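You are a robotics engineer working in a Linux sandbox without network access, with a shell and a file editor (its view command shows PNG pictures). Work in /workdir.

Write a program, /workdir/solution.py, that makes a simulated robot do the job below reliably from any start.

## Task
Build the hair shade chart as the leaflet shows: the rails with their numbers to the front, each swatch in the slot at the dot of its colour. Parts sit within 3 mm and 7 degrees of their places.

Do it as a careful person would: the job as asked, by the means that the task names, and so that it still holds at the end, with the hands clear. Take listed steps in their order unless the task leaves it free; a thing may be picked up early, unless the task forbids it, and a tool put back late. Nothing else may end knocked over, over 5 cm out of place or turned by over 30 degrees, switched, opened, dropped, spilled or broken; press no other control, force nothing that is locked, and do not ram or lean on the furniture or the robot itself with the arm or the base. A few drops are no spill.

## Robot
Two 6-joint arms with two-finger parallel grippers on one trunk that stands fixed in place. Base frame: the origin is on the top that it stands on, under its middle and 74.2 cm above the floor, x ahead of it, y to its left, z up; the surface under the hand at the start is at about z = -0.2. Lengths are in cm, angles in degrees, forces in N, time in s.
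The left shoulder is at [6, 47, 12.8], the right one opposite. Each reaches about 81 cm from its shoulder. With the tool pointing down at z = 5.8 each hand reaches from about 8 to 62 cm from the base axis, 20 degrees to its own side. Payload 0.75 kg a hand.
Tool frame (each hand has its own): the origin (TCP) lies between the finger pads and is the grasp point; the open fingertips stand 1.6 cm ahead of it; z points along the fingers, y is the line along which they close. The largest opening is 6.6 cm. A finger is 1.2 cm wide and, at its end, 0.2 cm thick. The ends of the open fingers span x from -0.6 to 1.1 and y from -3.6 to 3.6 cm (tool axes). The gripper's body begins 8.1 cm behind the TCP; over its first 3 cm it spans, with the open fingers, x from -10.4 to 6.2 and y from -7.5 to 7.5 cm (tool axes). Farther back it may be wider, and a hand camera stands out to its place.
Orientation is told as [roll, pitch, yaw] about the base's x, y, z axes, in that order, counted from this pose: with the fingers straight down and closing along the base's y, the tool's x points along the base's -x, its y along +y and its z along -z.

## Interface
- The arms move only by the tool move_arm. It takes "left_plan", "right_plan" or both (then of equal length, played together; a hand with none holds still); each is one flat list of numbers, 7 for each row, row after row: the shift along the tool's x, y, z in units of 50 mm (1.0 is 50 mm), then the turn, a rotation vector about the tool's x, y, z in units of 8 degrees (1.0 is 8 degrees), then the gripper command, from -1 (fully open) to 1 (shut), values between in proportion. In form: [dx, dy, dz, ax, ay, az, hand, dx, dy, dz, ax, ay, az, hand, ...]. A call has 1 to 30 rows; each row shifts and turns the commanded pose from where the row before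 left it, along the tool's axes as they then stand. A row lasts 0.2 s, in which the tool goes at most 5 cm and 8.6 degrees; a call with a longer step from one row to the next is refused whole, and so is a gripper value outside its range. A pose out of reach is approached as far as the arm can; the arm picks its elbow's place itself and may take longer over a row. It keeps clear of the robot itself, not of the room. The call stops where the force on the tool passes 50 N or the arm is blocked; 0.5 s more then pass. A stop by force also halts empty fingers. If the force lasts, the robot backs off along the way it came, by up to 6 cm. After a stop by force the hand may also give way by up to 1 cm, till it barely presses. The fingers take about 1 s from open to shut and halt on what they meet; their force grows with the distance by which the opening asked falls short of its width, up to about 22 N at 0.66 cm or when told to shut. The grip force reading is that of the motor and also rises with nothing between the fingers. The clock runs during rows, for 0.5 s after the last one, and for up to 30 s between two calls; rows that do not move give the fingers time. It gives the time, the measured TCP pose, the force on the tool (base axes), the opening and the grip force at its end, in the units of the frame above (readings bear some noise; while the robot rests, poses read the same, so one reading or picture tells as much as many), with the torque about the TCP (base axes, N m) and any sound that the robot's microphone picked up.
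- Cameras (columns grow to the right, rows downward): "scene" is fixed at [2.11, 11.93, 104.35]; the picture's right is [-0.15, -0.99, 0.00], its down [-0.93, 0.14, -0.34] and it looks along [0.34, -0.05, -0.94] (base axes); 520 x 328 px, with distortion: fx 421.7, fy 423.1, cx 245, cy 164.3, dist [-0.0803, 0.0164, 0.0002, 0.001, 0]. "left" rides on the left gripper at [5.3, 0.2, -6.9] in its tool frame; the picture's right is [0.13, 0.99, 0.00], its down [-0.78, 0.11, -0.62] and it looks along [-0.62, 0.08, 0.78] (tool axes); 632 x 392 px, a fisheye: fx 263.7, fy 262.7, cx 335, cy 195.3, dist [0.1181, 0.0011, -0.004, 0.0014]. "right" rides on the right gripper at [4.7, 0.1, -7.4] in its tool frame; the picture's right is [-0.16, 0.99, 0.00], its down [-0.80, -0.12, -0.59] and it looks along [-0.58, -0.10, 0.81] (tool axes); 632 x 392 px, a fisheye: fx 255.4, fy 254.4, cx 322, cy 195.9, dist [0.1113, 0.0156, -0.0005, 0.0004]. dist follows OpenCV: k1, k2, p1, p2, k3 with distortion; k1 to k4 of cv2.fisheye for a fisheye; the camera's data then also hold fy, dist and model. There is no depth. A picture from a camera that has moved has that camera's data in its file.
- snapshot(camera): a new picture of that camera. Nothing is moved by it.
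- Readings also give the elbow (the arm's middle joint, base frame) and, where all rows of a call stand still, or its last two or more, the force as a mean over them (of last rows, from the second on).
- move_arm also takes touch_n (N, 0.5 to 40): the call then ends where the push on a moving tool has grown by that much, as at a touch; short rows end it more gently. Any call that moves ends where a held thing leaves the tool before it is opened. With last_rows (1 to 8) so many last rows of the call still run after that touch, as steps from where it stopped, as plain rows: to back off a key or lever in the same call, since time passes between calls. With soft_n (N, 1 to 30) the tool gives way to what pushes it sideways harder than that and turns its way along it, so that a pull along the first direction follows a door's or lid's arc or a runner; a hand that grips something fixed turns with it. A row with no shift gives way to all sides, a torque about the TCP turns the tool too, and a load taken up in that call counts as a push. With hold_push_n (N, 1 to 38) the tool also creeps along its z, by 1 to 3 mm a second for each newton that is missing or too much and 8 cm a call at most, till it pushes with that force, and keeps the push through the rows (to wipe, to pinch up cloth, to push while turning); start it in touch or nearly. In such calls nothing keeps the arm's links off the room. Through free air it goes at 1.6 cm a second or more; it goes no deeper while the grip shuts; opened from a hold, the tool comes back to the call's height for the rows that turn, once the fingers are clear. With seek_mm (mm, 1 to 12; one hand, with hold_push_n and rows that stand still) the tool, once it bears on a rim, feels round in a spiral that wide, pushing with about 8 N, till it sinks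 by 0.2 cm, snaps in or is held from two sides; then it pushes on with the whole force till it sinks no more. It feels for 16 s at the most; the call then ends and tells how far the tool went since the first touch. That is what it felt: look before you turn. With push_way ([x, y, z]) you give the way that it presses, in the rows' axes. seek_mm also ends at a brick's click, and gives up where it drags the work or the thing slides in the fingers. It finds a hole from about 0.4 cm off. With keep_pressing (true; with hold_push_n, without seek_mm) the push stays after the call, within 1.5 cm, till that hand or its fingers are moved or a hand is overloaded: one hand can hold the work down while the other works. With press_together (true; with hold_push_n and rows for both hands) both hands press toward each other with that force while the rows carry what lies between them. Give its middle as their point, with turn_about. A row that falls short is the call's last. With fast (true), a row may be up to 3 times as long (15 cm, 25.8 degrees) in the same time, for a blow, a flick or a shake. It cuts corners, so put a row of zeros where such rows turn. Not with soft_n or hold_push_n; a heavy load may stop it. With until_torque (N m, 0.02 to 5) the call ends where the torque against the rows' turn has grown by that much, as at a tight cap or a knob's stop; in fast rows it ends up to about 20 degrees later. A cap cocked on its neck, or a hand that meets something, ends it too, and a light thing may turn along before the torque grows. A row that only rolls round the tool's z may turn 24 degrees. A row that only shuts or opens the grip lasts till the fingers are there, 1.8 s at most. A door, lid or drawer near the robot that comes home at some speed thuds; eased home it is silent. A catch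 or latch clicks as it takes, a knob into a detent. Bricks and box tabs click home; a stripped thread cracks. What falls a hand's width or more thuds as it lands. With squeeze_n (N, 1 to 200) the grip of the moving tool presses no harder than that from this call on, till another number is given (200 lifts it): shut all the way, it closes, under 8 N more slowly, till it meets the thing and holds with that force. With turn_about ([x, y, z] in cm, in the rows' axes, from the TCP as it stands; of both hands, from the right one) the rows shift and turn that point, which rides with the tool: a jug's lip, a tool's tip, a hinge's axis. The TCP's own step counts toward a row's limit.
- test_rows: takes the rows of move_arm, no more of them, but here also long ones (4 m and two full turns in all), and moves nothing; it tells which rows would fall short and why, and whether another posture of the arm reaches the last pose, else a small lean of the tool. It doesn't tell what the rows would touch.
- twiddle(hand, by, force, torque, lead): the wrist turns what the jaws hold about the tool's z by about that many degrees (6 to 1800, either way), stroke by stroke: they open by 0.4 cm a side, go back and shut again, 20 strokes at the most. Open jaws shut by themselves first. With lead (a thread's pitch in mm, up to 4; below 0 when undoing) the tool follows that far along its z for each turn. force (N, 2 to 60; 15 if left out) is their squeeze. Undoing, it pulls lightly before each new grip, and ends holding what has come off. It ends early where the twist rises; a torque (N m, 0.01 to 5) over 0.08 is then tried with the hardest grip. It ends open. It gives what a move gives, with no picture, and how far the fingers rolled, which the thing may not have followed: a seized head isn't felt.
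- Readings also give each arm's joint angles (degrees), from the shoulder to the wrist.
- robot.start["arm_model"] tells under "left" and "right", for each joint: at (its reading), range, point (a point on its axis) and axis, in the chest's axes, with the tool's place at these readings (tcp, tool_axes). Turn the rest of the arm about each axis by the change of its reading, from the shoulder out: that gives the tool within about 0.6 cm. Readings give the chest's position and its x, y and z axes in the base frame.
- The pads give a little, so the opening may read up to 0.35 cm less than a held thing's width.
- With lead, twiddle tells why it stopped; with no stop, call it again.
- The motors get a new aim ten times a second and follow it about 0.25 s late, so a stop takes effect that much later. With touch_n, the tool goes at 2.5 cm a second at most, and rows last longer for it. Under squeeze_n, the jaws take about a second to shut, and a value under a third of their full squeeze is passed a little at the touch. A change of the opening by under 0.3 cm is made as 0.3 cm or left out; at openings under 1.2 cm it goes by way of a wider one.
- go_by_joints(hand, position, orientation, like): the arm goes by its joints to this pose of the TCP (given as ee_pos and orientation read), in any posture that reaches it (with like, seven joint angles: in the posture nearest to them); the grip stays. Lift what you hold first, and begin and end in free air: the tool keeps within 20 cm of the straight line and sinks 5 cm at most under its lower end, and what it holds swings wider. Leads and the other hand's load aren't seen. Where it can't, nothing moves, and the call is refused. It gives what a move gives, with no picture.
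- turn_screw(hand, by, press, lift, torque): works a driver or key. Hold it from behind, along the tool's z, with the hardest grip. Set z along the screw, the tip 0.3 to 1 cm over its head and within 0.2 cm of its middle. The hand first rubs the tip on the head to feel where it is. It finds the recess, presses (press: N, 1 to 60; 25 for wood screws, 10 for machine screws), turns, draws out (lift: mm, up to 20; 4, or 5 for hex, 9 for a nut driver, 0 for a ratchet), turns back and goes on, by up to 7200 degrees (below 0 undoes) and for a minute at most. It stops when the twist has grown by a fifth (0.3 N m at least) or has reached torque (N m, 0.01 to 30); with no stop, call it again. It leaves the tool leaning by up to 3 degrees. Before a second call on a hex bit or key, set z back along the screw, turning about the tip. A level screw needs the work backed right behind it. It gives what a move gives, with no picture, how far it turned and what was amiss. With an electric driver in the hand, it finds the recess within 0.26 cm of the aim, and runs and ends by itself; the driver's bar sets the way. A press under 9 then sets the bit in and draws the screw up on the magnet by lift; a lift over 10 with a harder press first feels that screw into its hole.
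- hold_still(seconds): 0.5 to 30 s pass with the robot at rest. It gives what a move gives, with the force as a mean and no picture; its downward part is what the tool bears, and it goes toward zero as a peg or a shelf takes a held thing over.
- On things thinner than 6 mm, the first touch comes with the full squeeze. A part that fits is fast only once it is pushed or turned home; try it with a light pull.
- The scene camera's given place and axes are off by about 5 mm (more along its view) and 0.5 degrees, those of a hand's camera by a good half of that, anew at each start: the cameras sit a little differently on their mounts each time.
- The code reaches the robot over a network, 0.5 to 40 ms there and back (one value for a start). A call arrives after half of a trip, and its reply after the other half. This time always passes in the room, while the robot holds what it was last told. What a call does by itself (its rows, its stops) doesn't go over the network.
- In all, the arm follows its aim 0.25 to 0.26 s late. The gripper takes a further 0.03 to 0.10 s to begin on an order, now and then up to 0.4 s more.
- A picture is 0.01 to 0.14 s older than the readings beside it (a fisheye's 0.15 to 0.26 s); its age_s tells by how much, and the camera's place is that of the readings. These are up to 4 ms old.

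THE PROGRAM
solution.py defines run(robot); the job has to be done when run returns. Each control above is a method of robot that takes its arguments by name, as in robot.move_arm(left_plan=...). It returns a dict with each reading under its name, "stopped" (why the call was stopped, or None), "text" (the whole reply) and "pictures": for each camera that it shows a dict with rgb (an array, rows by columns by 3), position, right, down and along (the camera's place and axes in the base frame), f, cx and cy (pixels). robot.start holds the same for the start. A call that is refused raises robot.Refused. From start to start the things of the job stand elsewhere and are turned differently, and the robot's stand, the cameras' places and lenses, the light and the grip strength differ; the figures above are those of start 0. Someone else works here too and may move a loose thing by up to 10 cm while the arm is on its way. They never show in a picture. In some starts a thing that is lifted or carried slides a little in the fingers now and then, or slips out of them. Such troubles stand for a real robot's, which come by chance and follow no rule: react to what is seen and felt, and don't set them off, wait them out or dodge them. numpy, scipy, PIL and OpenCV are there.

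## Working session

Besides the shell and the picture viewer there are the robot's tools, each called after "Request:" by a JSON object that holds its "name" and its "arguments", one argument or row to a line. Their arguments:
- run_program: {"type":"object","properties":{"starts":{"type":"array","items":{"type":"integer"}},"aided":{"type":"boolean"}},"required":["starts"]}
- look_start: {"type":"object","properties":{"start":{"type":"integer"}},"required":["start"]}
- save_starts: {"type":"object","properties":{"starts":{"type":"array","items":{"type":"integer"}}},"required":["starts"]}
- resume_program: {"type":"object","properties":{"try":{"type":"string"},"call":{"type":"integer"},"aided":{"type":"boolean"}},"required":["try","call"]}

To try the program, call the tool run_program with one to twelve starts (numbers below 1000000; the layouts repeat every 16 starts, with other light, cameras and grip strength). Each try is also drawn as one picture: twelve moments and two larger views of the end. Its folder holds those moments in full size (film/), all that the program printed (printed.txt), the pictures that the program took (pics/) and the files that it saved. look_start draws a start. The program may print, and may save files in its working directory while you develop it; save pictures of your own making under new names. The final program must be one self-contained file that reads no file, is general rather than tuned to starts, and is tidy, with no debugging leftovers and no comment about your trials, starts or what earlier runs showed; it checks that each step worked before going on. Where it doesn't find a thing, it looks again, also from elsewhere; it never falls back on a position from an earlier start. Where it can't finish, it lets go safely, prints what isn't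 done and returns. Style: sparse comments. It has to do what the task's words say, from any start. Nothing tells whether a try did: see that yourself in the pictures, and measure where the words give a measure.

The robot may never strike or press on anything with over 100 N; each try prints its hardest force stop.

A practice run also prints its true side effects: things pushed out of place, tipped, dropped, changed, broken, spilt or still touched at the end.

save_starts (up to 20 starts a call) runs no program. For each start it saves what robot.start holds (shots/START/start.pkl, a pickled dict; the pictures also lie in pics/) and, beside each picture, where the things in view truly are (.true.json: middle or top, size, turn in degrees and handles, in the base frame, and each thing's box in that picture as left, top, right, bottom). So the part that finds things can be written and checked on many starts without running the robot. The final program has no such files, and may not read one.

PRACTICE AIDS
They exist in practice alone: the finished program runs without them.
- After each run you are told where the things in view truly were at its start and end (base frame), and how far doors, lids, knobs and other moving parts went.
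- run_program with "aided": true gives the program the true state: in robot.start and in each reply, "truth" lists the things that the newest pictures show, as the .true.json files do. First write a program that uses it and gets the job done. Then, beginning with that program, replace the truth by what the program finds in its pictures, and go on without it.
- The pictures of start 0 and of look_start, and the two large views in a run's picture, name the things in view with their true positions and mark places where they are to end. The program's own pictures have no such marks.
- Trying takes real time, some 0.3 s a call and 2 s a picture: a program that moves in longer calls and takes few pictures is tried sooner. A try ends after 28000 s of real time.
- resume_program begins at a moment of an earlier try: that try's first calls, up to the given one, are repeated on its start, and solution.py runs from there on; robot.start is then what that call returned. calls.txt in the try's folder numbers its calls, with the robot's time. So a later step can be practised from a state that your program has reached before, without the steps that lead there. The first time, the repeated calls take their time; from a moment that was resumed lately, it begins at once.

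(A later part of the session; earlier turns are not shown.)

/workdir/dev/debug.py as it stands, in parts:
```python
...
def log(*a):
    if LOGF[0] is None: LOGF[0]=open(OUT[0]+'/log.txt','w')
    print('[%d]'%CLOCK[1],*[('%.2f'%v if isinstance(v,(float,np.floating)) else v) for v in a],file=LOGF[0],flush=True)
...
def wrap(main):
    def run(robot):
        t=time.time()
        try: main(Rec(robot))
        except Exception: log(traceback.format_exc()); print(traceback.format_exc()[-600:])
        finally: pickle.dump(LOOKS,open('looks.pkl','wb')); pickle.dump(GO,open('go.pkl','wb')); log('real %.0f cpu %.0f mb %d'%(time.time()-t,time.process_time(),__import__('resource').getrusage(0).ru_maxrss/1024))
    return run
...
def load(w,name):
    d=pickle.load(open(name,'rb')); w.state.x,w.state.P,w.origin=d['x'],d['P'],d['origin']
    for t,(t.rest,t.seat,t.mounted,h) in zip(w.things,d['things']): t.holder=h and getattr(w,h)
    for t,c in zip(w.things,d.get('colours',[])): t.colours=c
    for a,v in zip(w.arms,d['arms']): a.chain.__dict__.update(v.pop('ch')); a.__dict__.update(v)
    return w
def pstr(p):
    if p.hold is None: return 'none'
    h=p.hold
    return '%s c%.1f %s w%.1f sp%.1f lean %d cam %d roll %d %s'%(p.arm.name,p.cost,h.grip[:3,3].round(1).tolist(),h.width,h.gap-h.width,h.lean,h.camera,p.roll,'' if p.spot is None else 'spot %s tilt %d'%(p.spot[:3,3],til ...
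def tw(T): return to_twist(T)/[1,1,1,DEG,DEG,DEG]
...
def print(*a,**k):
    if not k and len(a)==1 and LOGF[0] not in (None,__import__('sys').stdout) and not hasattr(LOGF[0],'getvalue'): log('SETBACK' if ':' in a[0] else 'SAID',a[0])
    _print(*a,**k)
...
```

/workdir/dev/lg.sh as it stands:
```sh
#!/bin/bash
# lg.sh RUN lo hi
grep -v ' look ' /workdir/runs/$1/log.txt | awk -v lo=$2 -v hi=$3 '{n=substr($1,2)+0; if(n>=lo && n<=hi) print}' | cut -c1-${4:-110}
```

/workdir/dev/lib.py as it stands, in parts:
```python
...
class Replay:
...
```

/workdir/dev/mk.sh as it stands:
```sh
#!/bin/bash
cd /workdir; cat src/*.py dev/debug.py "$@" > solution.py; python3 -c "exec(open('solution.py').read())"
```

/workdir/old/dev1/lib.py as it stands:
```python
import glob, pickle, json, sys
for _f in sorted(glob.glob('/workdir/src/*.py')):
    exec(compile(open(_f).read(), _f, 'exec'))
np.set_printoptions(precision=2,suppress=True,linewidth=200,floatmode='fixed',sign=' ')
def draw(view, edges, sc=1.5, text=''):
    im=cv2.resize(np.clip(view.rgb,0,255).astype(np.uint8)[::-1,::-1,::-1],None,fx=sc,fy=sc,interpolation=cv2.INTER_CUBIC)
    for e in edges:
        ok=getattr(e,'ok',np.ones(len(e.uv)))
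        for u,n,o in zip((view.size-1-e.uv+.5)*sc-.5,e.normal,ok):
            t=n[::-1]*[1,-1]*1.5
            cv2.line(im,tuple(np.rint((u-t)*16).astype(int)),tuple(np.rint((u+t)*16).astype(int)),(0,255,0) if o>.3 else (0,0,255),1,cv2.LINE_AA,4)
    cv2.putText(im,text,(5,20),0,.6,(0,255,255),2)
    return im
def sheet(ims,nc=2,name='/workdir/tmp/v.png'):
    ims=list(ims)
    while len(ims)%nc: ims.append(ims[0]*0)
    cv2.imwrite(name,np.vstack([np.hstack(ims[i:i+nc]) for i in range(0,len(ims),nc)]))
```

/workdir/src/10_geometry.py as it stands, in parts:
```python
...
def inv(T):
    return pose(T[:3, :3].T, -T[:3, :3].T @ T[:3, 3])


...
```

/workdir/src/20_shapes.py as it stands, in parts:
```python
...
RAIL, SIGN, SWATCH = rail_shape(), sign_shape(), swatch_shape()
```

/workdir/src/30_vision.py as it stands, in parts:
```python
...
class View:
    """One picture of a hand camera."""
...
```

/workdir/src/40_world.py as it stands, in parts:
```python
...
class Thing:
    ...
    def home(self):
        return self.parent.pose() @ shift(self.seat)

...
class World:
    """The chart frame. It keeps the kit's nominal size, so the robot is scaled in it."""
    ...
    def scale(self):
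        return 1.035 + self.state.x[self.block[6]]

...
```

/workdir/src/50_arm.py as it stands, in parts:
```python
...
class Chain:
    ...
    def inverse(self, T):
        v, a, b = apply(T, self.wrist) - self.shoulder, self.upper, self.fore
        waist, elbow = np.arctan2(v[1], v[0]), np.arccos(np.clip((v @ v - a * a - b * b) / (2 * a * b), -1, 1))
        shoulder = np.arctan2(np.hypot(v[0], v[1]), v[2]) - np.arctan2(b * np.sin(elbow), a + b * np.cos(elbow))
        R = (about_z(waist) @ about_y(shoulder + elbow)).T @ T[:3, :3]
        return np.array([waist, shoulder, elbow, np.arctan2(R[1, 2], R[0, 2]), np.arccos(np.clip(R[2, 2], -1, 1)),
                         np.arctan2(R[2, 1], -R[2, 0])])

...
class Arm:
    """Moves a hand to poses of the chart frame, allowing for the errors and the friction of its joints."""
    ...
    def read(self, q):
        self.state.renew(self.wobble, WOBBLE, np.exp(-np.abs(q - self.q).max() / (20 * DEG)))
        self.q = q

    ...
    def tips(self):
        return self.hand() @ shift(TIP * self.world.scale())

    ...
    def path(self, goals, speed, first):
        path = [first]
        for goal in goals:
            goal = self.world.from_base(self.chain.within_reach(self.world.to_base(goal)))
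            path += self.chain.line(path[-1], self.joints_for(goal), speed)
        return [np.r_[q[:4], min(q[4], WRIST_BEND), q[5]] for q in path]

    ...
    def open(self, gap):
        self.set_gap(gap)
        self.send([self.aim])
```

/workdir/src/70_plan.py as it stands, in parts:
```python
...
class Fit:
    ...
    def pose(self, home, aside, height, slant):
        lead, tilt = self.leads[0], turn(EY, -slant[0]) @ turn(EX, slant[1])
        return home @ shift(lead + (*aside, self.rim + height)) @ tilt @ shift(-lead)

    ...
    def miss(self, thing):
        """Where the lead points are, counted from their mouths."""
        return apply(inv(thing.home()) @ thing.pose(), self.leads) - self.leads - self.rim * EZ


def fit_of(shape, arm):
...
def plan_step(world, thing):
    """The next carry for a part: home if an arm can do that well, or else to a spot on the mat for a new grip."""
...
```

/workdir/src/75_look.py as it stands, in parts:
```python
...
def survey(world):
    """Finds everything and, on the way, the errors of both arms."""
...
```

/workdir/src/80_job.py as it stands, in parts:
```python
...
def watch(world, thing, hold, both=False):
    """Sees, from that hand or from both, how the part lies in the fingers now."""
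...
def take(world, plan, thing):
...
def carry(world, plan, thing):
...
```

```bash
cd /workdir && for i in 1 2 3 6 7 9; do echo "--- x$i"; cat dev/x$i.py | head -40; done; cat dev/lib.py; cat dev/sum.py
```

```text
--- x1
WATCH=True
def main(robot):
    w=World(robot); survey(w); park(w.right)
    save(w,'w%d.pkl'%CLOCK[1])
    for t in [w.sign]+w.rails+[w.rows[2][2],w.rows[2][3],w.rows[1][2],w.rows[1][3],w.rows[0][2],w.rows[0][4]]:
        if t is w.rows[2][2]: park(w.left); park(w.right)
        p=plan_carry(w,w.right if t.shape is SWATCH else w.left,t,t.pose(),t.home()); log('=====',t.name,pstr(p))
        place(w,p,t,take(w,p,t)); t.done=True; save(w,'w%d.pkl'%CLOCK[1])
run=wrap(main)
--- x2
def main(robot):
    w=World(robot); a=w.left; ch=a.chain
    w.state.x[6]=-0.035
    w.right.jump((24,-30,26),(0,0,0))
    def at(r,az,lean=0):
        T=viewpoint(0,0,14,-90,-lean); v=apply(T,ch.wrist)-ch.shoulder
        h=np.sqrt(r*r-v[2]**2)
        return shift((h*np.cos(az*DEG)-v[0],h*np.sin(az*DEG)-v[1],0))@T
    def jump(T): a.jump(T[:3,3],Rotation.from_matrix((T@DOWN)[:3,:3]).as_euler('xyz',degrees=True))
    def lead(): return (ch.inverse(a.aim)-a.q)/DEG
    def jmove(dq,n=4):
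        c=ch.inverse(a.aim); d=np.r_[dq,0,0,0]*DEG
        v=apply(ch.forward(c+d),ch.wrist)-apply(a.aim,ch.wrist)
        a.send([shift(v*(i+1)/n)@a.aim for i in range(n)])
    def probe(tag):
        L=[]
        for s in (3,.3,-3,-.3):
            jmove(np.array([s/2,s,s]),8 if abs(s)>1 else 2); L.append(lead())
        log(tag,'mid',(L[1]+L[3])/2,'half',(L[1]-L[3])/2)
    A,B,C=at(38,-30),at(57.5,-60),at(59.9,-60)
    def cart(tag):
        P=[]
        for s in (3,-3):
            jmove(np.array([s/2,s,s]),8); P.append(to_twist(inv(a.aim)@ch.forward(a.q))/[.1,.1,.1,DEG,DEG,DEG])
        log('%-12s'%tag,np.mean(P,0))
    jump(A); cart('jump'); cart('again'); cart('again')
    p=ch.forward(a.q); a.send([a.aim@shift(-0.02*i*EZ) for i in range(1,30)]); log('tiny',to_twist(inv(p)@ch.forward(a.q))); cart('tiny')
    def loop(f,n=7):
        T=a.aim; a.send([f(T,t/n) for t in (list(range(1,n+1))+list(range(n-1,-1,-1)))*2])
    for i in range(3): loop(lambda T,t:shift(np.array([5.3,-17.1,3.7])*t**1.3)@T); cart('transl')
    for i in range(3): loop(lambda T,t:T@turn(EZ,-43*t**1.3)); cart('twist')
    for i in range(3): loop(lambda T,t:T@turn(EY,-23*t**1.3)); cart('pitch')
    for i in range(3): loop(lambda T,t:shift(np.array([5.3,-17.1,3.7])*t**1.3)@T@turn(EZ,-43*t**1.3)); cart('both')
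    jump(A); cart('jump')
    for i in range(3):
        a.send([shift(np.array([5.3,-17.1,3.7])*t/7)@A for t in range(1,8)]); a.send([shift(np.array([5.3,-17.1,3.7])*t/7)@A for t in range(6,-1,-1)]); cart('two calls')
    print(a.reply['text'])
    print(robot.test_rows(left_plan=[0,0,0,0,0,0,-1])['text'], a.aim)
run=wrap(main)
--- x3
def rep(tag,t,leads):
    a=t.holder; r=[x for x in TAPE if x[0]=='move_arm'][-1][2]
    log('  '+tag,*[miss(t,l) for l in leads],(to_twist(inv(t.home())@t.pose())[3:]/DEG).round(1).tolist(),a.force.tolist(),r[a.name+'_ft_torque'])
def see(w,p,t,tag='see'):
    t.loosen(SETTLED,p.arm.tips()); w.look(p.arm); log(tag,t.match,rel(p.arm,p.hold,t.pose()))
def seek(a):
    r=a.robot.move_arm(**{a.name+'_plan':[0,0,0,0,0,0,a.grip]*2},hold_push_n=6,seek_mm=7,push_way=[float(v) for v in -a.hand()[2,:3]])
    a.note(r); a.settle(a.play(a.joints)[1]*[0,1,1,0,0,0],np.zeros(6))
def main(robot):
    w=World(robot); survey(w); park(w.right); R=np.random.default_rng(int(abs(w.origin[0,3])*1000))
    t=rail=min(w.rails,key=lambda t:t.pose()[0,3]); t.seat=w.rails[0].seat; a=w.left; p=plan_carry(w,a,t,t.pose(),t.home()); log('=====',t.name,pstr(p)); take(w,p,t)
    T,low,high,_=p.target
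    for Rm in (t.pose()[:3,:3],high[:3,:3]): bring(t,pose(Rm,(-2,27,9)))
    bring(t,high); see(w,p,t); bring(t,low)
    w.right.go(viewpoint(T[0,3]-9,-19,11,50,-20)); w.look(w.right)
    L=KINDS[RAIL].leads
    for k in range(9):
        b=np.r_[R.uniform(-.1,.1,2),0]*(k<5); sh=(.6,1.2)[k%2]; log('== rail',b,sh)
        bring(t,over(t,L[0],b+1.0*EZ,0,3),speed=.5); see(w,p,t); rep('hover',t,L)
        bring(t,over(t,L[0],b+.3*EZ,0,3),speed=.3); rep('hover',t,L)
        bring(t,over(t,L[0],b-.55*EZ,0,3),speed=.045,free=False,shake=sh); see(w,p,t); rep('first',t,L)
        bring(t,over(t,L[0],b-.7*EZ,0,0),speed=.06,free=False,shake=sh); see(w,p,t); rep('second',t,L)
        ok=max(miss(t,l)[2] for l in L)<-.3; log('OK' if ok else 'FAIL')
        if ok and k>=4: break
        bring(t,shift(2*EZ)@t.pose(),speed=.5); see(w,p,t)
    a.open(p.hold.width+p.hold.spare); t.pass_to(None); t.put(t.home(),spread(.05,.1,.5,.5))
    a.go(shift(3*EZ)@a.hand(),shift(14*EZ)@a.hand(),speed=1); w.look(a); a.set_gap(5); park(a); w.right.go(viewpoint(-8,-20,20,70))
    t=w.rows[0][3]; a=w.right; t.parent=rail; t.seat=SLOTS[3]-SLOT_DEPTH*EZ
    p=plan_carry(w,a,t,t.pose(),t.home()); log('=====',t.name,pstr(p)); take(w,p,t)
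    T,low,high,_=p.target; bring(t,high); see(w,p,t); bring(t,low); c=np.r_[-FOOT_HALF,0]
    save(w,'w%d.pkl'%CLOCK[1])
    for k in range(8):
        b=np.r_[R.uniform(-.15,.15,2),0]; log('== swatch',b)
        if k<5:
            bring(t,over(t,c,b+(.3,.35,.8),8,7),speed=.5); see(w,p,t); rep('hover',t,[c])
            bring(t,over(t,c,b+(.3,.35,-.3),8,7),speed=.3,free=False); rep('land',t,[c])
            bring(t,over(t,c,b+(.3,.35,-.3),8,7),over(t,c,b+(-.3,-.3,-.55),8,7),speed=.15,free=False); rep('drag',t,[c])
            bring(t,over(t,c,miss(t,c)*[1,1,0]+(-.1,-.1,-.6),3,2),over(t,c,miss(t,c)*[1,1,0]+(0,0,-1),0,0),speed=.6,free=False); rep('right',t,[c])
        else:
            bring(t,over(t,c,b+(0,0,.8),0,0),speed=.5); see(w,p,t)
--- x6
N_DROP.update(rail=0,sign=1)
class Enough(BaseException): pass
_find=find
def find(w,kind,views,lo,hi,ground=None):
    if ground: raise KeyError('enough')
    return _find(w,kind,views,lo,hi)
traceback.format_exc=lambda:'enough'
--- x7
def main(robot):
    w=World(robot); survey(w); t=w.sign; plan=plan_step(w,t); carry(w,plan,t); arm,hold=plan.arm,plan.hold
    top=lambda:round(float(apply(inv(t.home())@t.pose(),SIGN_HEIGHT*EZ)[0]),2)
    out={k:[] for k in range(3)}; print('first %s'%top())
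    for i in range(12):
        if abs(top())<.25:
            arm.go(hold.hand(arm,t.home()@shift((.5*(-1)**i,0,.5))),speed=.5); arm.open(.8); arm.open(hold.gap); rise(arm,3)
        for h in (1,0): arm.go(hold.hand(arm,t.home()@shift(h*EZ)),speed=.5)
        e=round(float((inv(t.home())@arm.tips())[0,3]),2)
        for g in ((0,),(0,.75),(.65,))[i%3]: arm.open(g); log('gap',arm.gap)
        release(w,plan,t,t.home()); out[i%3].append((e,top()))
    park(w,w.left)
    for k in out: print('%d %s'%(k,out[k]))
run=wrap(main)
--- x9
# drops the sign early in its carry, looks at it and ends
ARMED=[None]; RNG=np.random.default_rng(int(time.time()*1000)%2**31); N=[0]
_insert=insert
def insert(w,p,t):
    if t is w.sign and N[0]<NDROP: N[0]+=1; ARMED[0]=p
    _insert(w,p,t)
class Dropper:
    def __init__(s,r): s.r=r; s.start=r.start; s.Refused=r.Refused
    def __getattr__(s,n): return getattr(s.r,n)
    def move_arm(s,**k):
        p=ARMED[0]
        if p is None: return s.r.move_arm(**k)
        key=p.arm.name+'_plan'; rows=np.array(k[key]).reshape(-1,7)
        ARMED[0]=None; n=int(RNG.choice([2,3,3,4,5,6,7,8,10,13,16]))
        log('DROP at row',n,'of',len(rows)); rows=rows[:n+2]; rows[-2:,6]=1-(p.hold.width+.8)/3.3
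        r=dict(s.r.move_arm(**{key:[float(v) for v in rows.ravel()]})); r['stopped']='injected'; r[p.arm.name+'_finger_gap']=0.0
        return r
main=run
run=wrap(lambda r:main(Dropper(r)))
NDROP=1
import glob, pickle, json, sys
for _f in sorted(glob.glob('/workdir/src/*.py'))+['/workdir/dev/debug.py']:
    exec(compile(open(_f).read(), _f, 'exec'))
OUT[0]='/workdir/tmp/out'; os.makedirs(OUT[0],exist_ok=True); LOGF[0]=sys.stdout
time.sleep=lambda s:None
def unpack(r):
    d=dict(r); d['pictures']={k:{**v,'rgb':cv2.imdecode(v['rgb'],1)} for k,v in r['pictures'].items()}; return d
def read_tape(run):
    f=open(f'/workdir/runs/{run}/tape.pkl','rb'); out=[]
    try:
        while True: out.append(pickle.load(f))
    except Exception: return out[0] if isinstance(out[0],list) else out
class Replay:
    class Refused(Exception): pass
    def __init__(s,run): s.tape=read_tape(run); s.start=unpack(s.tape[0][2]); s.i=0; s.last=s.start
    def __getattr__(s,n):
        def f(**k):
            while s.i+1<len(s.tape) and s.tape[s.i+1][0]!='snapshot': s.i+=1; s.last=s.tape[s.i][2]
            if n!='snapshot': return s.last
            s.i+=1; CLOCK[1]=s.i; return unpack(s.tape[s.i][2])
        return f
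def sheet(ims,nc=2,name='/workdir/tmp/v.png'):
    ims=list(ims)
    while len(ims)%nc: ims.append(ims[0]*0)
    cv2.imwrite(name,np.vstack([np.hstack(ims[i:i+nc]) for i in range(0,len(ims),nc)]))
import io
RUNS=['008_start0','008_start1','008_start2','008_start3','008_start8','009_start5','009_start7','009_start12','009_start15']
def truths(rep):
    d={}
    for n,k,r in rep.tape:
        t=r.get('truth')
        if t is None: continue
        yield n,t
def moves(run,name):
    """(call, kind, nrows, cmd joints, read joints, rotated?, force) for each move of an arm."""
    rep=Replay(run); ch=Chain(rep.start,name); aim=None; out=[]
    for i,(n,k,r) in enumerate(rep.tape):
        if n=='go_by_joints' and k['hand']==name: aim=read_pose(k['position'],k['orientation']); rows=np.ones((1,7))
        elif n=='move_arm' and name+'_plan' in k and aim is not None:
            rows=np.array(k[name+'_plan']).reshape(-1,7)
            for x in rows: aim=aim@from_twist(np.r_[x[:3]*5,x[3:6]*8*DEG])
        else: continue
        T=read_pose(r[name+'_ee_pos'],r[name+'_orientation'])
        if r['stopped']: aim=None; continue
        out.append((i,len(rows),ch.inverse(aim)/DEG,ch.inverse(T)/DEG,bool(np.abs(rows[:,3:6]).max()>0),np.array(r[name+'_wrist_force'])))
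    return out
def at_call(run,ck,n):
    """World from checkpoint ck, with the replay set so that the next snapshot is call n."""
    rep=Replay(run); w=load(World(rep),'/workdir/runs/%s/w%d.pkl'%(run,ck))
    for nme,k,r in rep.tape[ck+1:n]:
        for a in w.arms:
            if a.name+'_plan' in k: a.note(r)
    rep.i=n-1
    return w
class Done(Exception): pass
def swatch_views(run):
    global find
    keep=find; got=[]
    def f(w,kind,views,lo,hi):
        if kind[0].shape is SWATCH: got.extend([views,lo,hi]); raise Done
        return True
    find=f; old=LOGF[0]; LOGF[0]=io.StringIO(); w=World(Replay(run))
    try: survey(w)
    except Done: pass
    find=keep; LOGF[0]=old
    return w,*got
# sum.py RUNPREFIX : one line a start: attempts for each carry
import sys,glob,re
for d in sorted(glob.glob('/workdir/runs/%s*'%sys.argv[1]),key=lambda s:(s.split('_start')[0],int(s.split('start')[-1]))):
    out='';real=''
    try: L=open(d+'/log.txt').read().split('\n')
    except OSError: continue
    for l in L:
        w=l.split()
        if len(w)<2: continue
        if w[1]=='=====': out+=' '+w[2][:3]+('_' if 'tilt 9' in l or 'tilt 8' in l else '^' if 'w1.8' in l else '>' if 'spot' in l else '')
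        elif w[1]=='OUT': out+='x%s'%(w[0] if not out.endswith(('x',']')) else '')
        elif w[1]=='REPLY': out+='!'
        elif w[1]=='SETBACK': out+='{%s %s}'%(w[0],' '.join(w[2:]).split('swatch: ')[-1][:60])
        elif w[1]=='real': real=' '.join(w)
    print(d.split('/')[-1],out,real)
```

```bash
cd /workdir && python3 - <<'E'
import cv2,numpy as np
d='runs/035_start179/pics/'
ims=[cv2.imread(d+n)[::-1,::-1] for n in ['068_right.png','069_left.png','072_right.png','073_left.png','081_right.png','082_left.png']]
im=np.vstack([np.hstack(ims[i:i+2]) for i in (0,2,4)])
cv2.imwrite('tmp/a179.png',im)
E
```

```text
(no output)
```

View /workdir/tmp/a179.png

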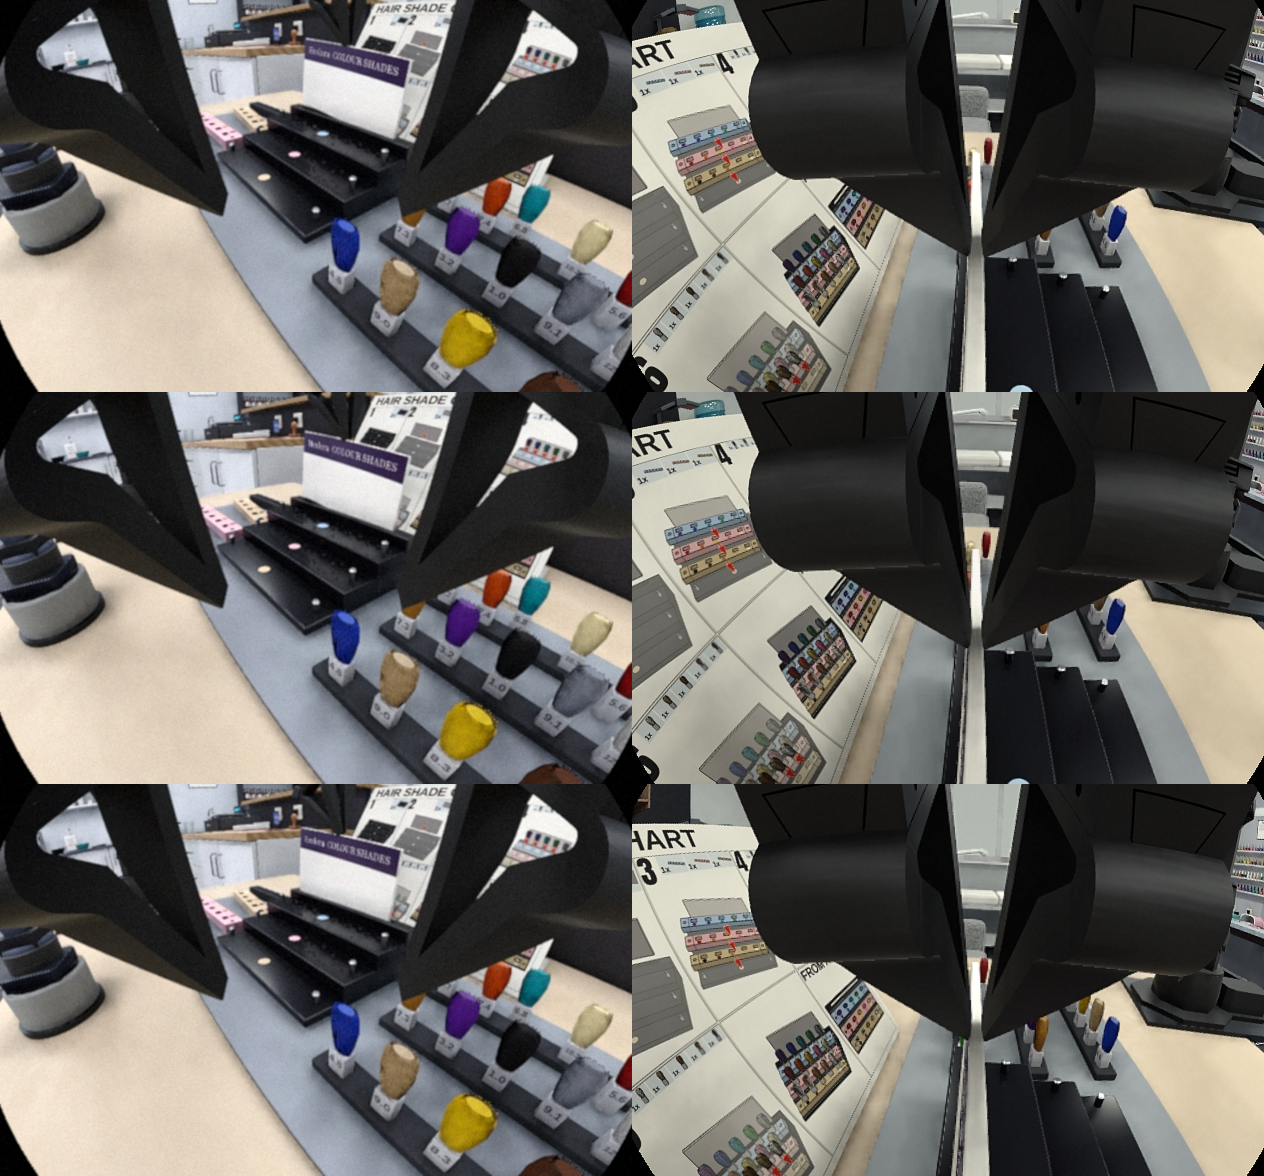

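```bash
cd /workdir && cat > dev/x11.py <<'E'
def main(robot):
    w=World(robot); survey(w)
    try: carry(w,plan_step(w,w.sign),w.sign)
    except Setback as s: print('sign: %s'%s)
    print('mounted %s'%w.sign.mounted)
run=wrap(main)
E
bash dev/mk.sh dev/x11.py
```

```text
(no output)
```

Request:
{"name": "run_program", "arguments": {
  "starts": [179],
  "aided": true
}}

```text
start 179: the program ran to its end; ended at 139 s after 62 calls; force stops 0; side effects: the hand isn't clear of shade card; picture: runs/036_start179/film.png
truly, at the start (base frame, cm): header sign middle [36.7, 26.9, 5.1], turned 102.0 degrees; natural shade rail middle [31.2, 24.8, 0.9], turned 93.0 degrees; hair swatch middle [37.3, -28.6, 3.4], turned 102.0 degrees; hair swatch middle [30.4, -34.7, 3.4], turned -78.0 degrees; hair swatch middle [35.3, -19.8, 3.4], turned 102.0 degrees; hair swatch middle [28.5, -25.9, 3.4], turned -78.0 degrees; hair swatch middle [39.2, -37.5, 3.4], turned 102.0 degrees; warm shade rail middle [22.9, 23.8, 0.9], turned 102.0 degrees; hair swatch middle [44.7, -36.0, 3.4], turned 108.0 degrees; hair swatch middle [44.1, -22.5, 3.4], turned -78.0 degrees; hair swatch middle [29.4, -30.3, 3.4], turned -78.0 degrees; hair swatch middle [31.4, -39.2, 3.4], turned -78.0 degrees; hair swatch middle [46.1, -31.3, 3.4], turned -79.0 degrees; cool shade rail middle [16.4, 22.4, 0.9], turned -78.0 degrees; hair swatch middle [36.3, -24.2, 3.4], turned 102.0 degrees; hair swatch middle [27.5, -21.5, 3.4], turned -78.0 degrees
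truly, at the end (base frame, cm): header sign middle [39.1, -0.7, 10.0], turned 102.0 degrees; natural shade rail middle [31.2, 24.8, 0.9], turned 93.0 degrees; hair swatch middle [37.3, -28.6, 3.4], turned 102.0 degrees; hair swatch middle [30.4, -34.7, 3.4], turned -78.0 degrees; hair swatch middle [35.3, -19.8, 3.4], turned 102.0 degrees; hair swatch middle [28.5, -25.9, 3.4], turned -78.0 degrees; hair swatch middle [39.2, -37.5, 3.4], turned 102.0 degrees; warm shade rail middle [22.9, 23.8, 0.9], turned 102.0 degrees; hair swatch middle [44.7, -36.0, 3.4], turned 108.0 degrees; hair swatch middle [44.1, -22.5, 3.4], turned -78.0 degrees; hair swatch middle [29.4, -30.3, 3.4], turned -78.0 degrees; hair swatch middle [31.4, -39.2, 3.4], turned -78.0 degrees; hair swatch middle [46.1, -31.3, 3.4], turned -79.0 degrees; cool shade rail middle [16.4, 22.4, 0.9], turned -78.0 degrees; hair swatch middle [36.3, -24.2, 3.4], turned 102.0 degrees; hair swatch middle [27.5, -21.5, 3.4], turned -78.0 degrees
mounted True
```

```bash
cd /workdir && bash dev/lg.sh 036_start179 30 70 150; ls runs/036_start179 | tr '\n' ' '; cat runs/035_start179/pics/069_left.json; ls runs/036_start179/pics | grep png | tr '\n' ' '
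```

```text
[31] ===== header sign left c0.8 [0.0, 0.0, 8.7] w0.5 sp2.0 lean 25 cam 1 roll 0 
[37]   go [ 0.17  0.03  0.01] [-0.1, -0.8, 1.3]
[38]   go [ 0.14  0.07  0.13] [-0.4, -0.3, 2.0]
[39]   go [-0.06 -0.02 -0.05] [-0.1, -0.7, 1.3]
[42]   go [-0.01 -0.04 -0.14] [0.9, -0.4, -2.4]
[43] watch 0.40 0.81 [ 0.01  0.09  0.10 -0.09 -0.61  0.30]
[44]   air  [-0.13  0.80  1.50] [ 0.02  0.75  2.81] [-3.2, 3.7, -1.2]
[46] watch 0.38 0.90 [ 0.02 -0.14 -0.16 -0.87 -1.18  0.15]
[47]   air  [ 0.02  0.73  0.61] [-0.05  0.68  2.08] [-3.9, 4.6, -1.5]
[49]   push [ 0.21 -0.01 -1.09] [ 0.13 -0.07  0.46] [3.8, -4.4, 0.9] [0.1, 0.01, -0.02]
[51] watch 0.38 0.62 [ 0.02  0.02  0.05 -0.74 -0.39 -0.39]
[52]   push [ 0.17 -0.03 -1.20] [ 0.14 -0.08  0.30] [3.7, -5.0, 0.1] [0.01, 0.09, 0.01]
[54] watch 0.40 0.92 [ 0.02 -0.15 -0.13  0.17 -0.75 -0.28]
[56]   push [ 0.04 -0.09 -1.65] [ 0.06 -0.09 -1.66] [2.0, -4.7, -0.7] [-0.13, -0.11, -0.07]
[58] watch 0.40 0.79 [ 0.01 -0.08  0.07  1.11 -0.20 -0.59]
[58] IN
[60]   go [ 0.05 -0.09  0.03] [0.3, -0.1, -1.6]
[62] placed header HOME 0.84 [ 0.06  0.09 -0.03 -0.35 -0.20 -0.66] alt 0.57 [-1.10 -1.46  0.02] st [ 0.04  0.02  0.04]
[62] SAID mounted True
[62] real 187 cpu 25 mb 461
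calls.txt film film.png go.pkl log.txt looks.pkl pics printed.txt solution.py tape.pkl v0005.jpg v0007.jpg v0009.jpg v0011.jpg v0013.jpg v0015.jpg v0018.jpg v0020.jpg v0022.jpg v0024.jpg v0026.jpg v0028.jpg v0030.jpg v0036.jpg v0041.jpg v0043.jpg v0045.jpg v0046.jpg v0050.jpg v0051.jpg v0053.jpg v0054.jpg v0057.jpg v0058.jpg v0061.jpg v0062.jpg w31.pkl {"position": [38.17, 6.44, 23.46], "right": [0.926, 0.3641, -0.0997], "down": [0.2713, -0.4585, 0.8462], "along": [0.2624, -0.8107, -0.5234], "f": 296.3, "cx": 312.9, "cy": 201.1, "fy": 295.2, "dist": [0.0851, -0.019, -0.001, 0.002], "model": "fisheye", "age_s": 0.236}000_left.png 000_right.png 000_scene.png 003_left.png 006_left.png 008_left.png 011_left.png 013_left.png 016_left.png 019_left.png 020_left.png 023_right.png 026_right.png 028_right.png 031_right.png 033_right.png 036_right.png 038_right.png 039_right.png 046_left.png 052_left.png 055_left.png 058_right.png 059_left.png 064_right.png 065_left.png 068_right.png 069_left.png 073_right.png 074_left.png 077_left.png 078_right.png 
```

```bash
cd /workdir && cat > dev/t34.py <<'E'
# replays the pictures of a run without a tape: t34.py RUN STARTRUN [nlooks]
exec(open('/workdir/dev/lib.py').read())
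run,srun=sys.argv[1:3]
files=sorted(f for f in glob.glob(f'/workdir/runs/{run}/pics/*.png') if '/000_' not in f and len(os.path.basename(f).split('_')[0])==3)
calls=[int(l.split()[0]) for l in open(f'/workdir/runs/{run}/calls.txt') if 'snapshot' in l]
class Pics:
    class Refused(Exception): pass
    def __init__(s): s.start=Replay(srun).start; s.i=0
    def snapshot(s,camera):
        f=files[s.i]; assert camera in f,(camera,f); CLOCK[1]=calls[s.i]; s.i+=1
        return {'pictures':{camera:{**json.load(open(f[:-3]+'json')),'rgb':cv2.imread(f)[...,::-1]}}}
def still(a,*g,**k): a.moved=True
Arm.go=Arm.jump=Arm.send=still
r=Pics(); w=World(r); old=LOGF[0]; LOGF[0]=io.StringIO(); survey(w); LOGF[0]=old
t=w.sign; plan=plan_step(w,t); print(pstr(plan)); arm,hold=plan.arm,plan.hold
def op(a,gap): a.gap=max(gap,0.4)/w.scale(); a.moved=True
Arm.open=Arm.set_gap=op
take(w,plan,t); arm.moved=True; watch(w,t,hold); F=fit_of(SIGN,arm)
for k in range(int(sys.argv[3])):
    arm.moved=True; watch(w,t,hold,True)
    log('   miss',*F.miss(t),'tw',tw(inv(t.home())@t.pose())[3:],'st',tw(w.stand.pose())[[0,1,5]])
E
export OMP_NUM_THREADS=1; python3 dev/t34.py 035_start179 036_start179 27 2>&1 | cut -c1-150
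```

```text
left c0.8 [0.0, 0.0, 8.7] w0.5 sp2.0 lean 25 cam 1 roll 0 
[36] look left stand 0.81
[41] look left stand 0.57
[43] look left stand 0.77 header 0.86/63
[43] watch 0.40 0.86 [ 0.01  0.05 -0.98  1.21  0.39  0.05]
[45] look right stand 0.79 header 0.58/47
[46] look left stand 0.95 header 0.78/78
[46] watch 0.40 0.78 [ 0.07 -4.84 -2.87  5.05 -2.61 -0.22]
[46]    miss [ 0.54 -3.57 -1.11] [ 0.61 -3.74  1.51] tw [ 7.54 -3.01 -0.39] st [ 0.03  0.00 -0.02]
[53] look right stand 0.67 header 0.92/71
[54] look left stand 0.71 header 0.80/60 cream 0.48/15
[54] watch 0.40 0.80 [-0.01 -1.31 -2.92 -0.78 -1.23  0.14]
[54]    miss [ 0.13 -1.54 -1.46] [ 0.04 -1.56 -0.65] tw [ 2.31 -0.84  0.25] st [ 0.03  0.01 -0.02]
[56] look right stand 0.71 header 0.94/66
[57] look left stand 0.72 header 0.87/54
[57] watch 0.40 0.87 [ 0.03 -0.39 -2.47  2.05 -2.01  0.10]
[57]    miss [ 0.02 -0.43 -1.58] [ 0.01 -0.49 -0.08] tw [ 4.30 -1.44 -0.03] st [ 0.04  0.01 -0.02]
[59] look right stand 0.86 header 0.81/114
[60] look left stand 0.56 header 0.89/55
[60] watch 0.40 0.89 [ 0.02  0.09 -2.34  4.12 -1.55 -0.25]
[60]    miss [-0.14  0.07 -1.45] [-0.31  0.01  0.07] tw [ 4.38 -0.41  0.48] st [ 0.02  0.03 -0.12]
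[63] look right stand 0.85 header 0.90/59
[64] look left stand 0.71 header 0.76/48
[64] watch 0.40 0.76 [ 0.09  1.46 -2.03 16.05 -3.05 -0.69]
[64]    miss [-0.12  2.86 -2.41] [-0.02  2.60  0.75] tw [ 9.08 -1.43 -0.38] st [ 0.03  0.03 -0.05]
[66] look right stand 0.84 header 0.96/83
[67] look left stand 0.83 header 0.34/72
[67] watch 0.40 0.34 [ 0.07  0.22  0.22 11.51 -2.70 -0.53]
[67]    miss [-0.32  1.13  2.97] [-0.29  1.08  4.38] tw [ 4.04  0.30 -0.06] st [ 0.03  0.03 -0.03]
[73] look right stand 0.74 header 0.85/84
[74] look left stand 0.69 header 0.35/46
[74] watch 0.40 0.35 [ 0.12 -0.97 -2.80 10.08 -0.73 -2.31]
[74]    miss [-0.18 -1.77 -0.04] [ 0.49 -1.78  0.19] tw [ 0.69  2.47 -1.90] st [ 0.04  0.03 -0.02]
[76] look right stand 0.84 header 0.79/104
[77] look left stand 0.83 header 0.62/64
[77] watch 0.40 0.62 [ 0.14  1.15 -1.59 12.17 -4.24 -0.66]
[77]    miss [ 0.79  1.42  1.30] [ 0.61  1.39  2.37] tw [ 3.09 -3.33  0.41] st [ 0.04  0.03 -0.03]
[81] look right stand 0.64 header 0.92/67
[82] look left stand 0.80 header 0.36/45
[82] watch 0.40 0.36 [ 0.04 -0.13 -3.83 14.49 -0.85 -1.59]
[82]    miss [-0.10 -0.30 -3.09] [ 0.34 -0.44 -0.74] tw [ 6.75  0.38 -1.26] st [ 0.03  0.03 -0.03]
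[84] look right stand 0.73 header 0.80/115
[85] look left stand 0.83 header 0.73/42
[85] watch 0.40 0.73 [ 0.04  0.79 -2.08 17.57 -1.47 -0.55]
[85]    miss [ 0.24  1.13 -1.78] [ 0.28  0.92  1.13] tw [ 8.36 -0.99 -0.20] st [ 0.04  0.04 -0.03]
[87] look right stand 0.73 header 0.81/114
[88] look left stand 0.66 header 0.74/50
[88] watch 0.40 0.74 [ 0.03  0.52 -2.02 19.91 -0.88 -0.15]
[88]    miss [ 0.11  0.81 -1.65] [ 0.01  0.59  1.31] tw [ 8.52 -0.13  0.28] st [ 0.03  0.04 -0.04]
[91] look right stand 0.69 header 0.93/58
[92] look left stand 0.57 header 0.62/56
[92] watch 0.40 0.62 [ 0.02  1.63 -1.74 25.05 -1.40 -0.49]
[92]    miss [ 0.04  1.98 -1.53] [ 0.04  1.94 -0.12] tw [ 4.03 -1.09 -0.04] st [ 0.03  0.04 -0.02]
[94] look right stand 0.86 header 0.94/83
[95] look left stand 0.87 header 0.51/41
[95] watch 0.40 0.51 [ 0.01 -0.60  0.51 24.92 -1.06 -0.48]
[95]    miss [ 0.01  0.05  4.40] [ 0.00  0.03  5.30] tw [ 2.58 -0.11  0.02] st [ 0.00  0.03  0.58]
[102] look right stand 0.63 header 0.60/72
[103] look left stand 0.75 header 0.09/8
[103] watch 0.40 0.09 [ 0.01 -2.33  2.15 27.93 -1.26 -1.52]
[103]    miss [ 0.15 -1.10  3.77] [ 0.39 -1.19  5.68] tw [ 5.47 -0.64 -0.72] st [ 0.03  0.04  0.07]
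[105] look right stand 0.64 header 0.62/70
[106] look left stand 0.72 header 0.49/4
[106] watch 0.40 0.49 [ 0.01 -2.79  4.53 29.58 -0.69 -1.28]
[106]    miss [ 0.03 -0.67  6.04] [ 0.81 -0.80  8.19] tw [ 6.16  0.12 -2.23] st [-0.34 -0.07  1.23]
[108] look right stand 0.61 header 0.57/68
[109] look left stand 0.57 header 0.05/52 red 0.46/22
[109] watch 0.40 0.05 [ 0.14 -2.84  4.46 30.19  1.90 -2.93]
[109]    miss [-0.54 -0.50  6.37] [-0.03 -0.55  7.77] tw [ 4.05  1.70 -1.40] st [-0.03  0.01 -0.01]
[112] look right stand 0.59 header 0.64/63
[113] look left stand 0.63 header 0.05/49 red 0.01/23
[113] watch 0.40 0.05 [ 0.11 -2.46  5.60 30.65  1.61 -2.84]
[113]    miss [-0.38  1.10  8.05] [-0.03  1.07  6.90] tw [-3.26  1.10 -1.03] st [-0.02  0.03 -0.02]
[115] look right stand 0.78 header 0.90/38
[116] look left stand 0.00 header 0.07/6 red 0.14/13
[116] watch 0.40 0.07 [ 0.07 -5.28  6.04 38.43  1.35 -2.06]
[116]    miss [-0.25 -0.20 11.48] [-0.11 -0.24 12.73] tw [ 3.59  1.69 -0.34] st [ 0.01  0.04 -0.02]
[120] look right stand 0.63 header 0.72/40
[121] look left stand 0.11 header 0.10/52 red 0.05/23 green 0.23/15
[121] watch 0.40 0.10 [ 0.20 -5.14  4.33 39.82  3.17 -3.98]
[121]    miss [-0.25 -1.62  8.06] [ 0.68 -1.70  9.46] tw [ 4.08  3.20 -2.56] st [ 0.01  0.05 -0.03]
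[123] look right stand 0.64 header 0.48/63
[124] look left stand 0.00 header 0.06/56 red 0.01/24 green 0.20/16
[124] watch 0.40 0.06 [ 0.21 -5.22  3.91 42.86  3.27 -3.59]
[124]    miss [-0.36 -1.68  7.33] [ 0.41 -1.81  9.46] tw [ 6.16  2.76 -2.08] st [ 0.01  0.05 -0.04]
[127] look right stand 0.63 header 0.53/69
[128] look left stand 0.00 header 0.08/55 red 0.02/24 orange 0.37/12 green 0.21/15
[128] watch 0.40 0.08 [ 0.20 -5.26  3.73 44.89  3.36 -3.66]
[128]    miss [-0.54 -1.71  7.38] [ 0.23 -1.81  9.25] tw [ 5.43  2.51 -2.09] st [ 0.01  0.06 -0.04]
[132] look right stand 0.61 header 0.59/60
[133] look left stand 0.00 header 0.08/60 red 0.44/19
[133] watch 0.40 0.08 [ 0.29 -3.93  4.21 43.57  6.63 -7.37]
[133]    miss [-1.70  0.29  8.21] [ 0.67  0.07  6.42] tw [-4.91  3.69 -6.99] st [ 0.01  0.06 -0.03]
[135] look right stand 0.78 header 0.85/36
[136] look left stand 0.00 header 0.71/51
[136] watch 0.40 0.71 [ 0.45 -6.94  4.38 53.57  3.06  0.89]
[136]    miss [ 0.61 -0.31 11.21] [-0.24 -0.41 12.95] tw [ 4.88  4.49  2.62] st [ 0.02  0.06 -0.02]
[140] look right stand 0.65 header 0.79/36
[141] look left stand 0.00 header 0.85/56
[141] watch 0.40 0.85 [ 0.35 -6.00  4.79 53.05  2.04  0.01]
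[141]    miss [ 0.43 -0.29  9.83] [ 0.26 -0.30 10.62] tw [ 2.23  3.14  0.55] st [ 0.02  0.07 -0.03]
[143] look right stand 0.64 header 0.72/31
[144] look left stand 0.00 header 0.81/49
[144] watch 0.40 0.81 [ 0.33 -6.40  4.64 57.30  2.11  0.38]
[144]    miss [ 0.15 -0.02  9.30] [ 0.06 -0.10 11.05] tw [ 5.00  2.87  0.36] st [ 0.03  0.07 -0.03]
[146] look right stand 0.64 header 0.61/30
[147] look left stand 0.00 header 0.82/52
[147] watch 0.40 0.82 [ 0.34 -6.61  4.21 61.08  2.17  0.49]
[147]    miss [ 0.13  0.00  8.90] [ 0.05 -0.13 11.22] tw [ 6.65  2.57  0.39] st [ 0.03  0.07 -0.03]
[150] look right stand 0.61 header 0.69/28
[151] look left stand 0.00 header 0.82/56
[151] watch 0.40 0.82 [ 0.38 -6.74  3.91 64.16  2.51  0.63]
[151]    miss [ 0.07  1.16  9.89] [  0.10   1.16  10.04] tw [ 0.43  2.36 -0.08] st [ 0.03  0.07 -0.02]
```

```bash
cd /workdir && python3 - <<'E'
import re
s=open('dev/t34.py').read()
s=s.replace("    arm.moved=True; watch(w,t,hold,True)","    nxt={**json.load(open(files[r.i+1][:-3]+'json')),'rgb':np.zeros((8,8,3))}; arm.read(arm.chain.inverse(View(nxt).read@inv(arm.mount)))\n    arm.moved=True; watch(w,t,hold,True)")
s=s.replace("'st',tw(w.stand.pose())[[0,1,5]])","'tips',tw(inv(t.home())@arm.tips())[:3])")
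open('dev/t34.py','w').write(s)
E
export OMP_NUM_THREADS=1; python3 dev/t34.py 035_start179 036_start179 29 2>&1 | cut -c1-150 | grep -v 'look right' | sed 's/ stand//' 
```

```text
left c0.8 [0.0, 0.0, 8.7] w0.5 sp2.0 lean 25 cam 1 roll 0 
[36] look left 0.81
[41] look left 0.57
[43] look left 0.77 header 0.86/63
[43] watch 0.40 0.86 [ 0.01  0.05 -0.98  1.21  0.39  0.05]
Traceback (most recent call last):
  File "/workdir/dev/t34.py", line 20, in <module>
    nxt={**json.load(open(files[r.i+1][:-3]+'json')),'rgb':np.zeros((8,8,3))}; arm.read(arm.chain.inverse(View(nxt).read@inv(arm.mount)))
                                                                                                          ~~~~^^^^^
  File "/workdir/src/30_vision.py", line 17, in __init__
    self.free = cv2.circle(np.zeros(self.rgb.shape[:2], np.uint8), tuple(map(int, self.centre)),
                ~~~~~~~~~~^^^^^^^^^^^^^^^^^^^^^^^^^^^^^^^^^^^^^^^^^^^^^^^^^^^^^^^^^^^^^^^^^^^^^^
cv2.error: OpenCV(4.12.0) /io/opencv/modules/imgproc/src/drawing.cpp:1912: error: (-215:Assertion failed) radius >= 0 && thickness <= MAX_THICKNESS &&
```

```bash
cd /workdir && python3 - <<'E'
import cv2,numpy as np,glob
fs=sorted(glob.glob('runs/035_start179/pics/[01][0-9][0-9]_right.png'))
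fs=[f for f in fs if int(f.split('/')[-1][:3])>50][:30]
ims=[]
for f in fs:
    im=cv2.imread(f)[::-1,::-1][0:200,240:450].copy(); cv2.putText(im,f.split('/')[-1][:3],(3,190),0,.6,(0,255,255),2); ims.append(im)
while len(ims)%6: ims.append(ims[0]*0)
cv2.imwrite('tmp/a179.png',np.vstack([np.hstack(ims[i:i+6]) for i in range(0,len(ims),6)]))
E
```

```text
(no output)
```

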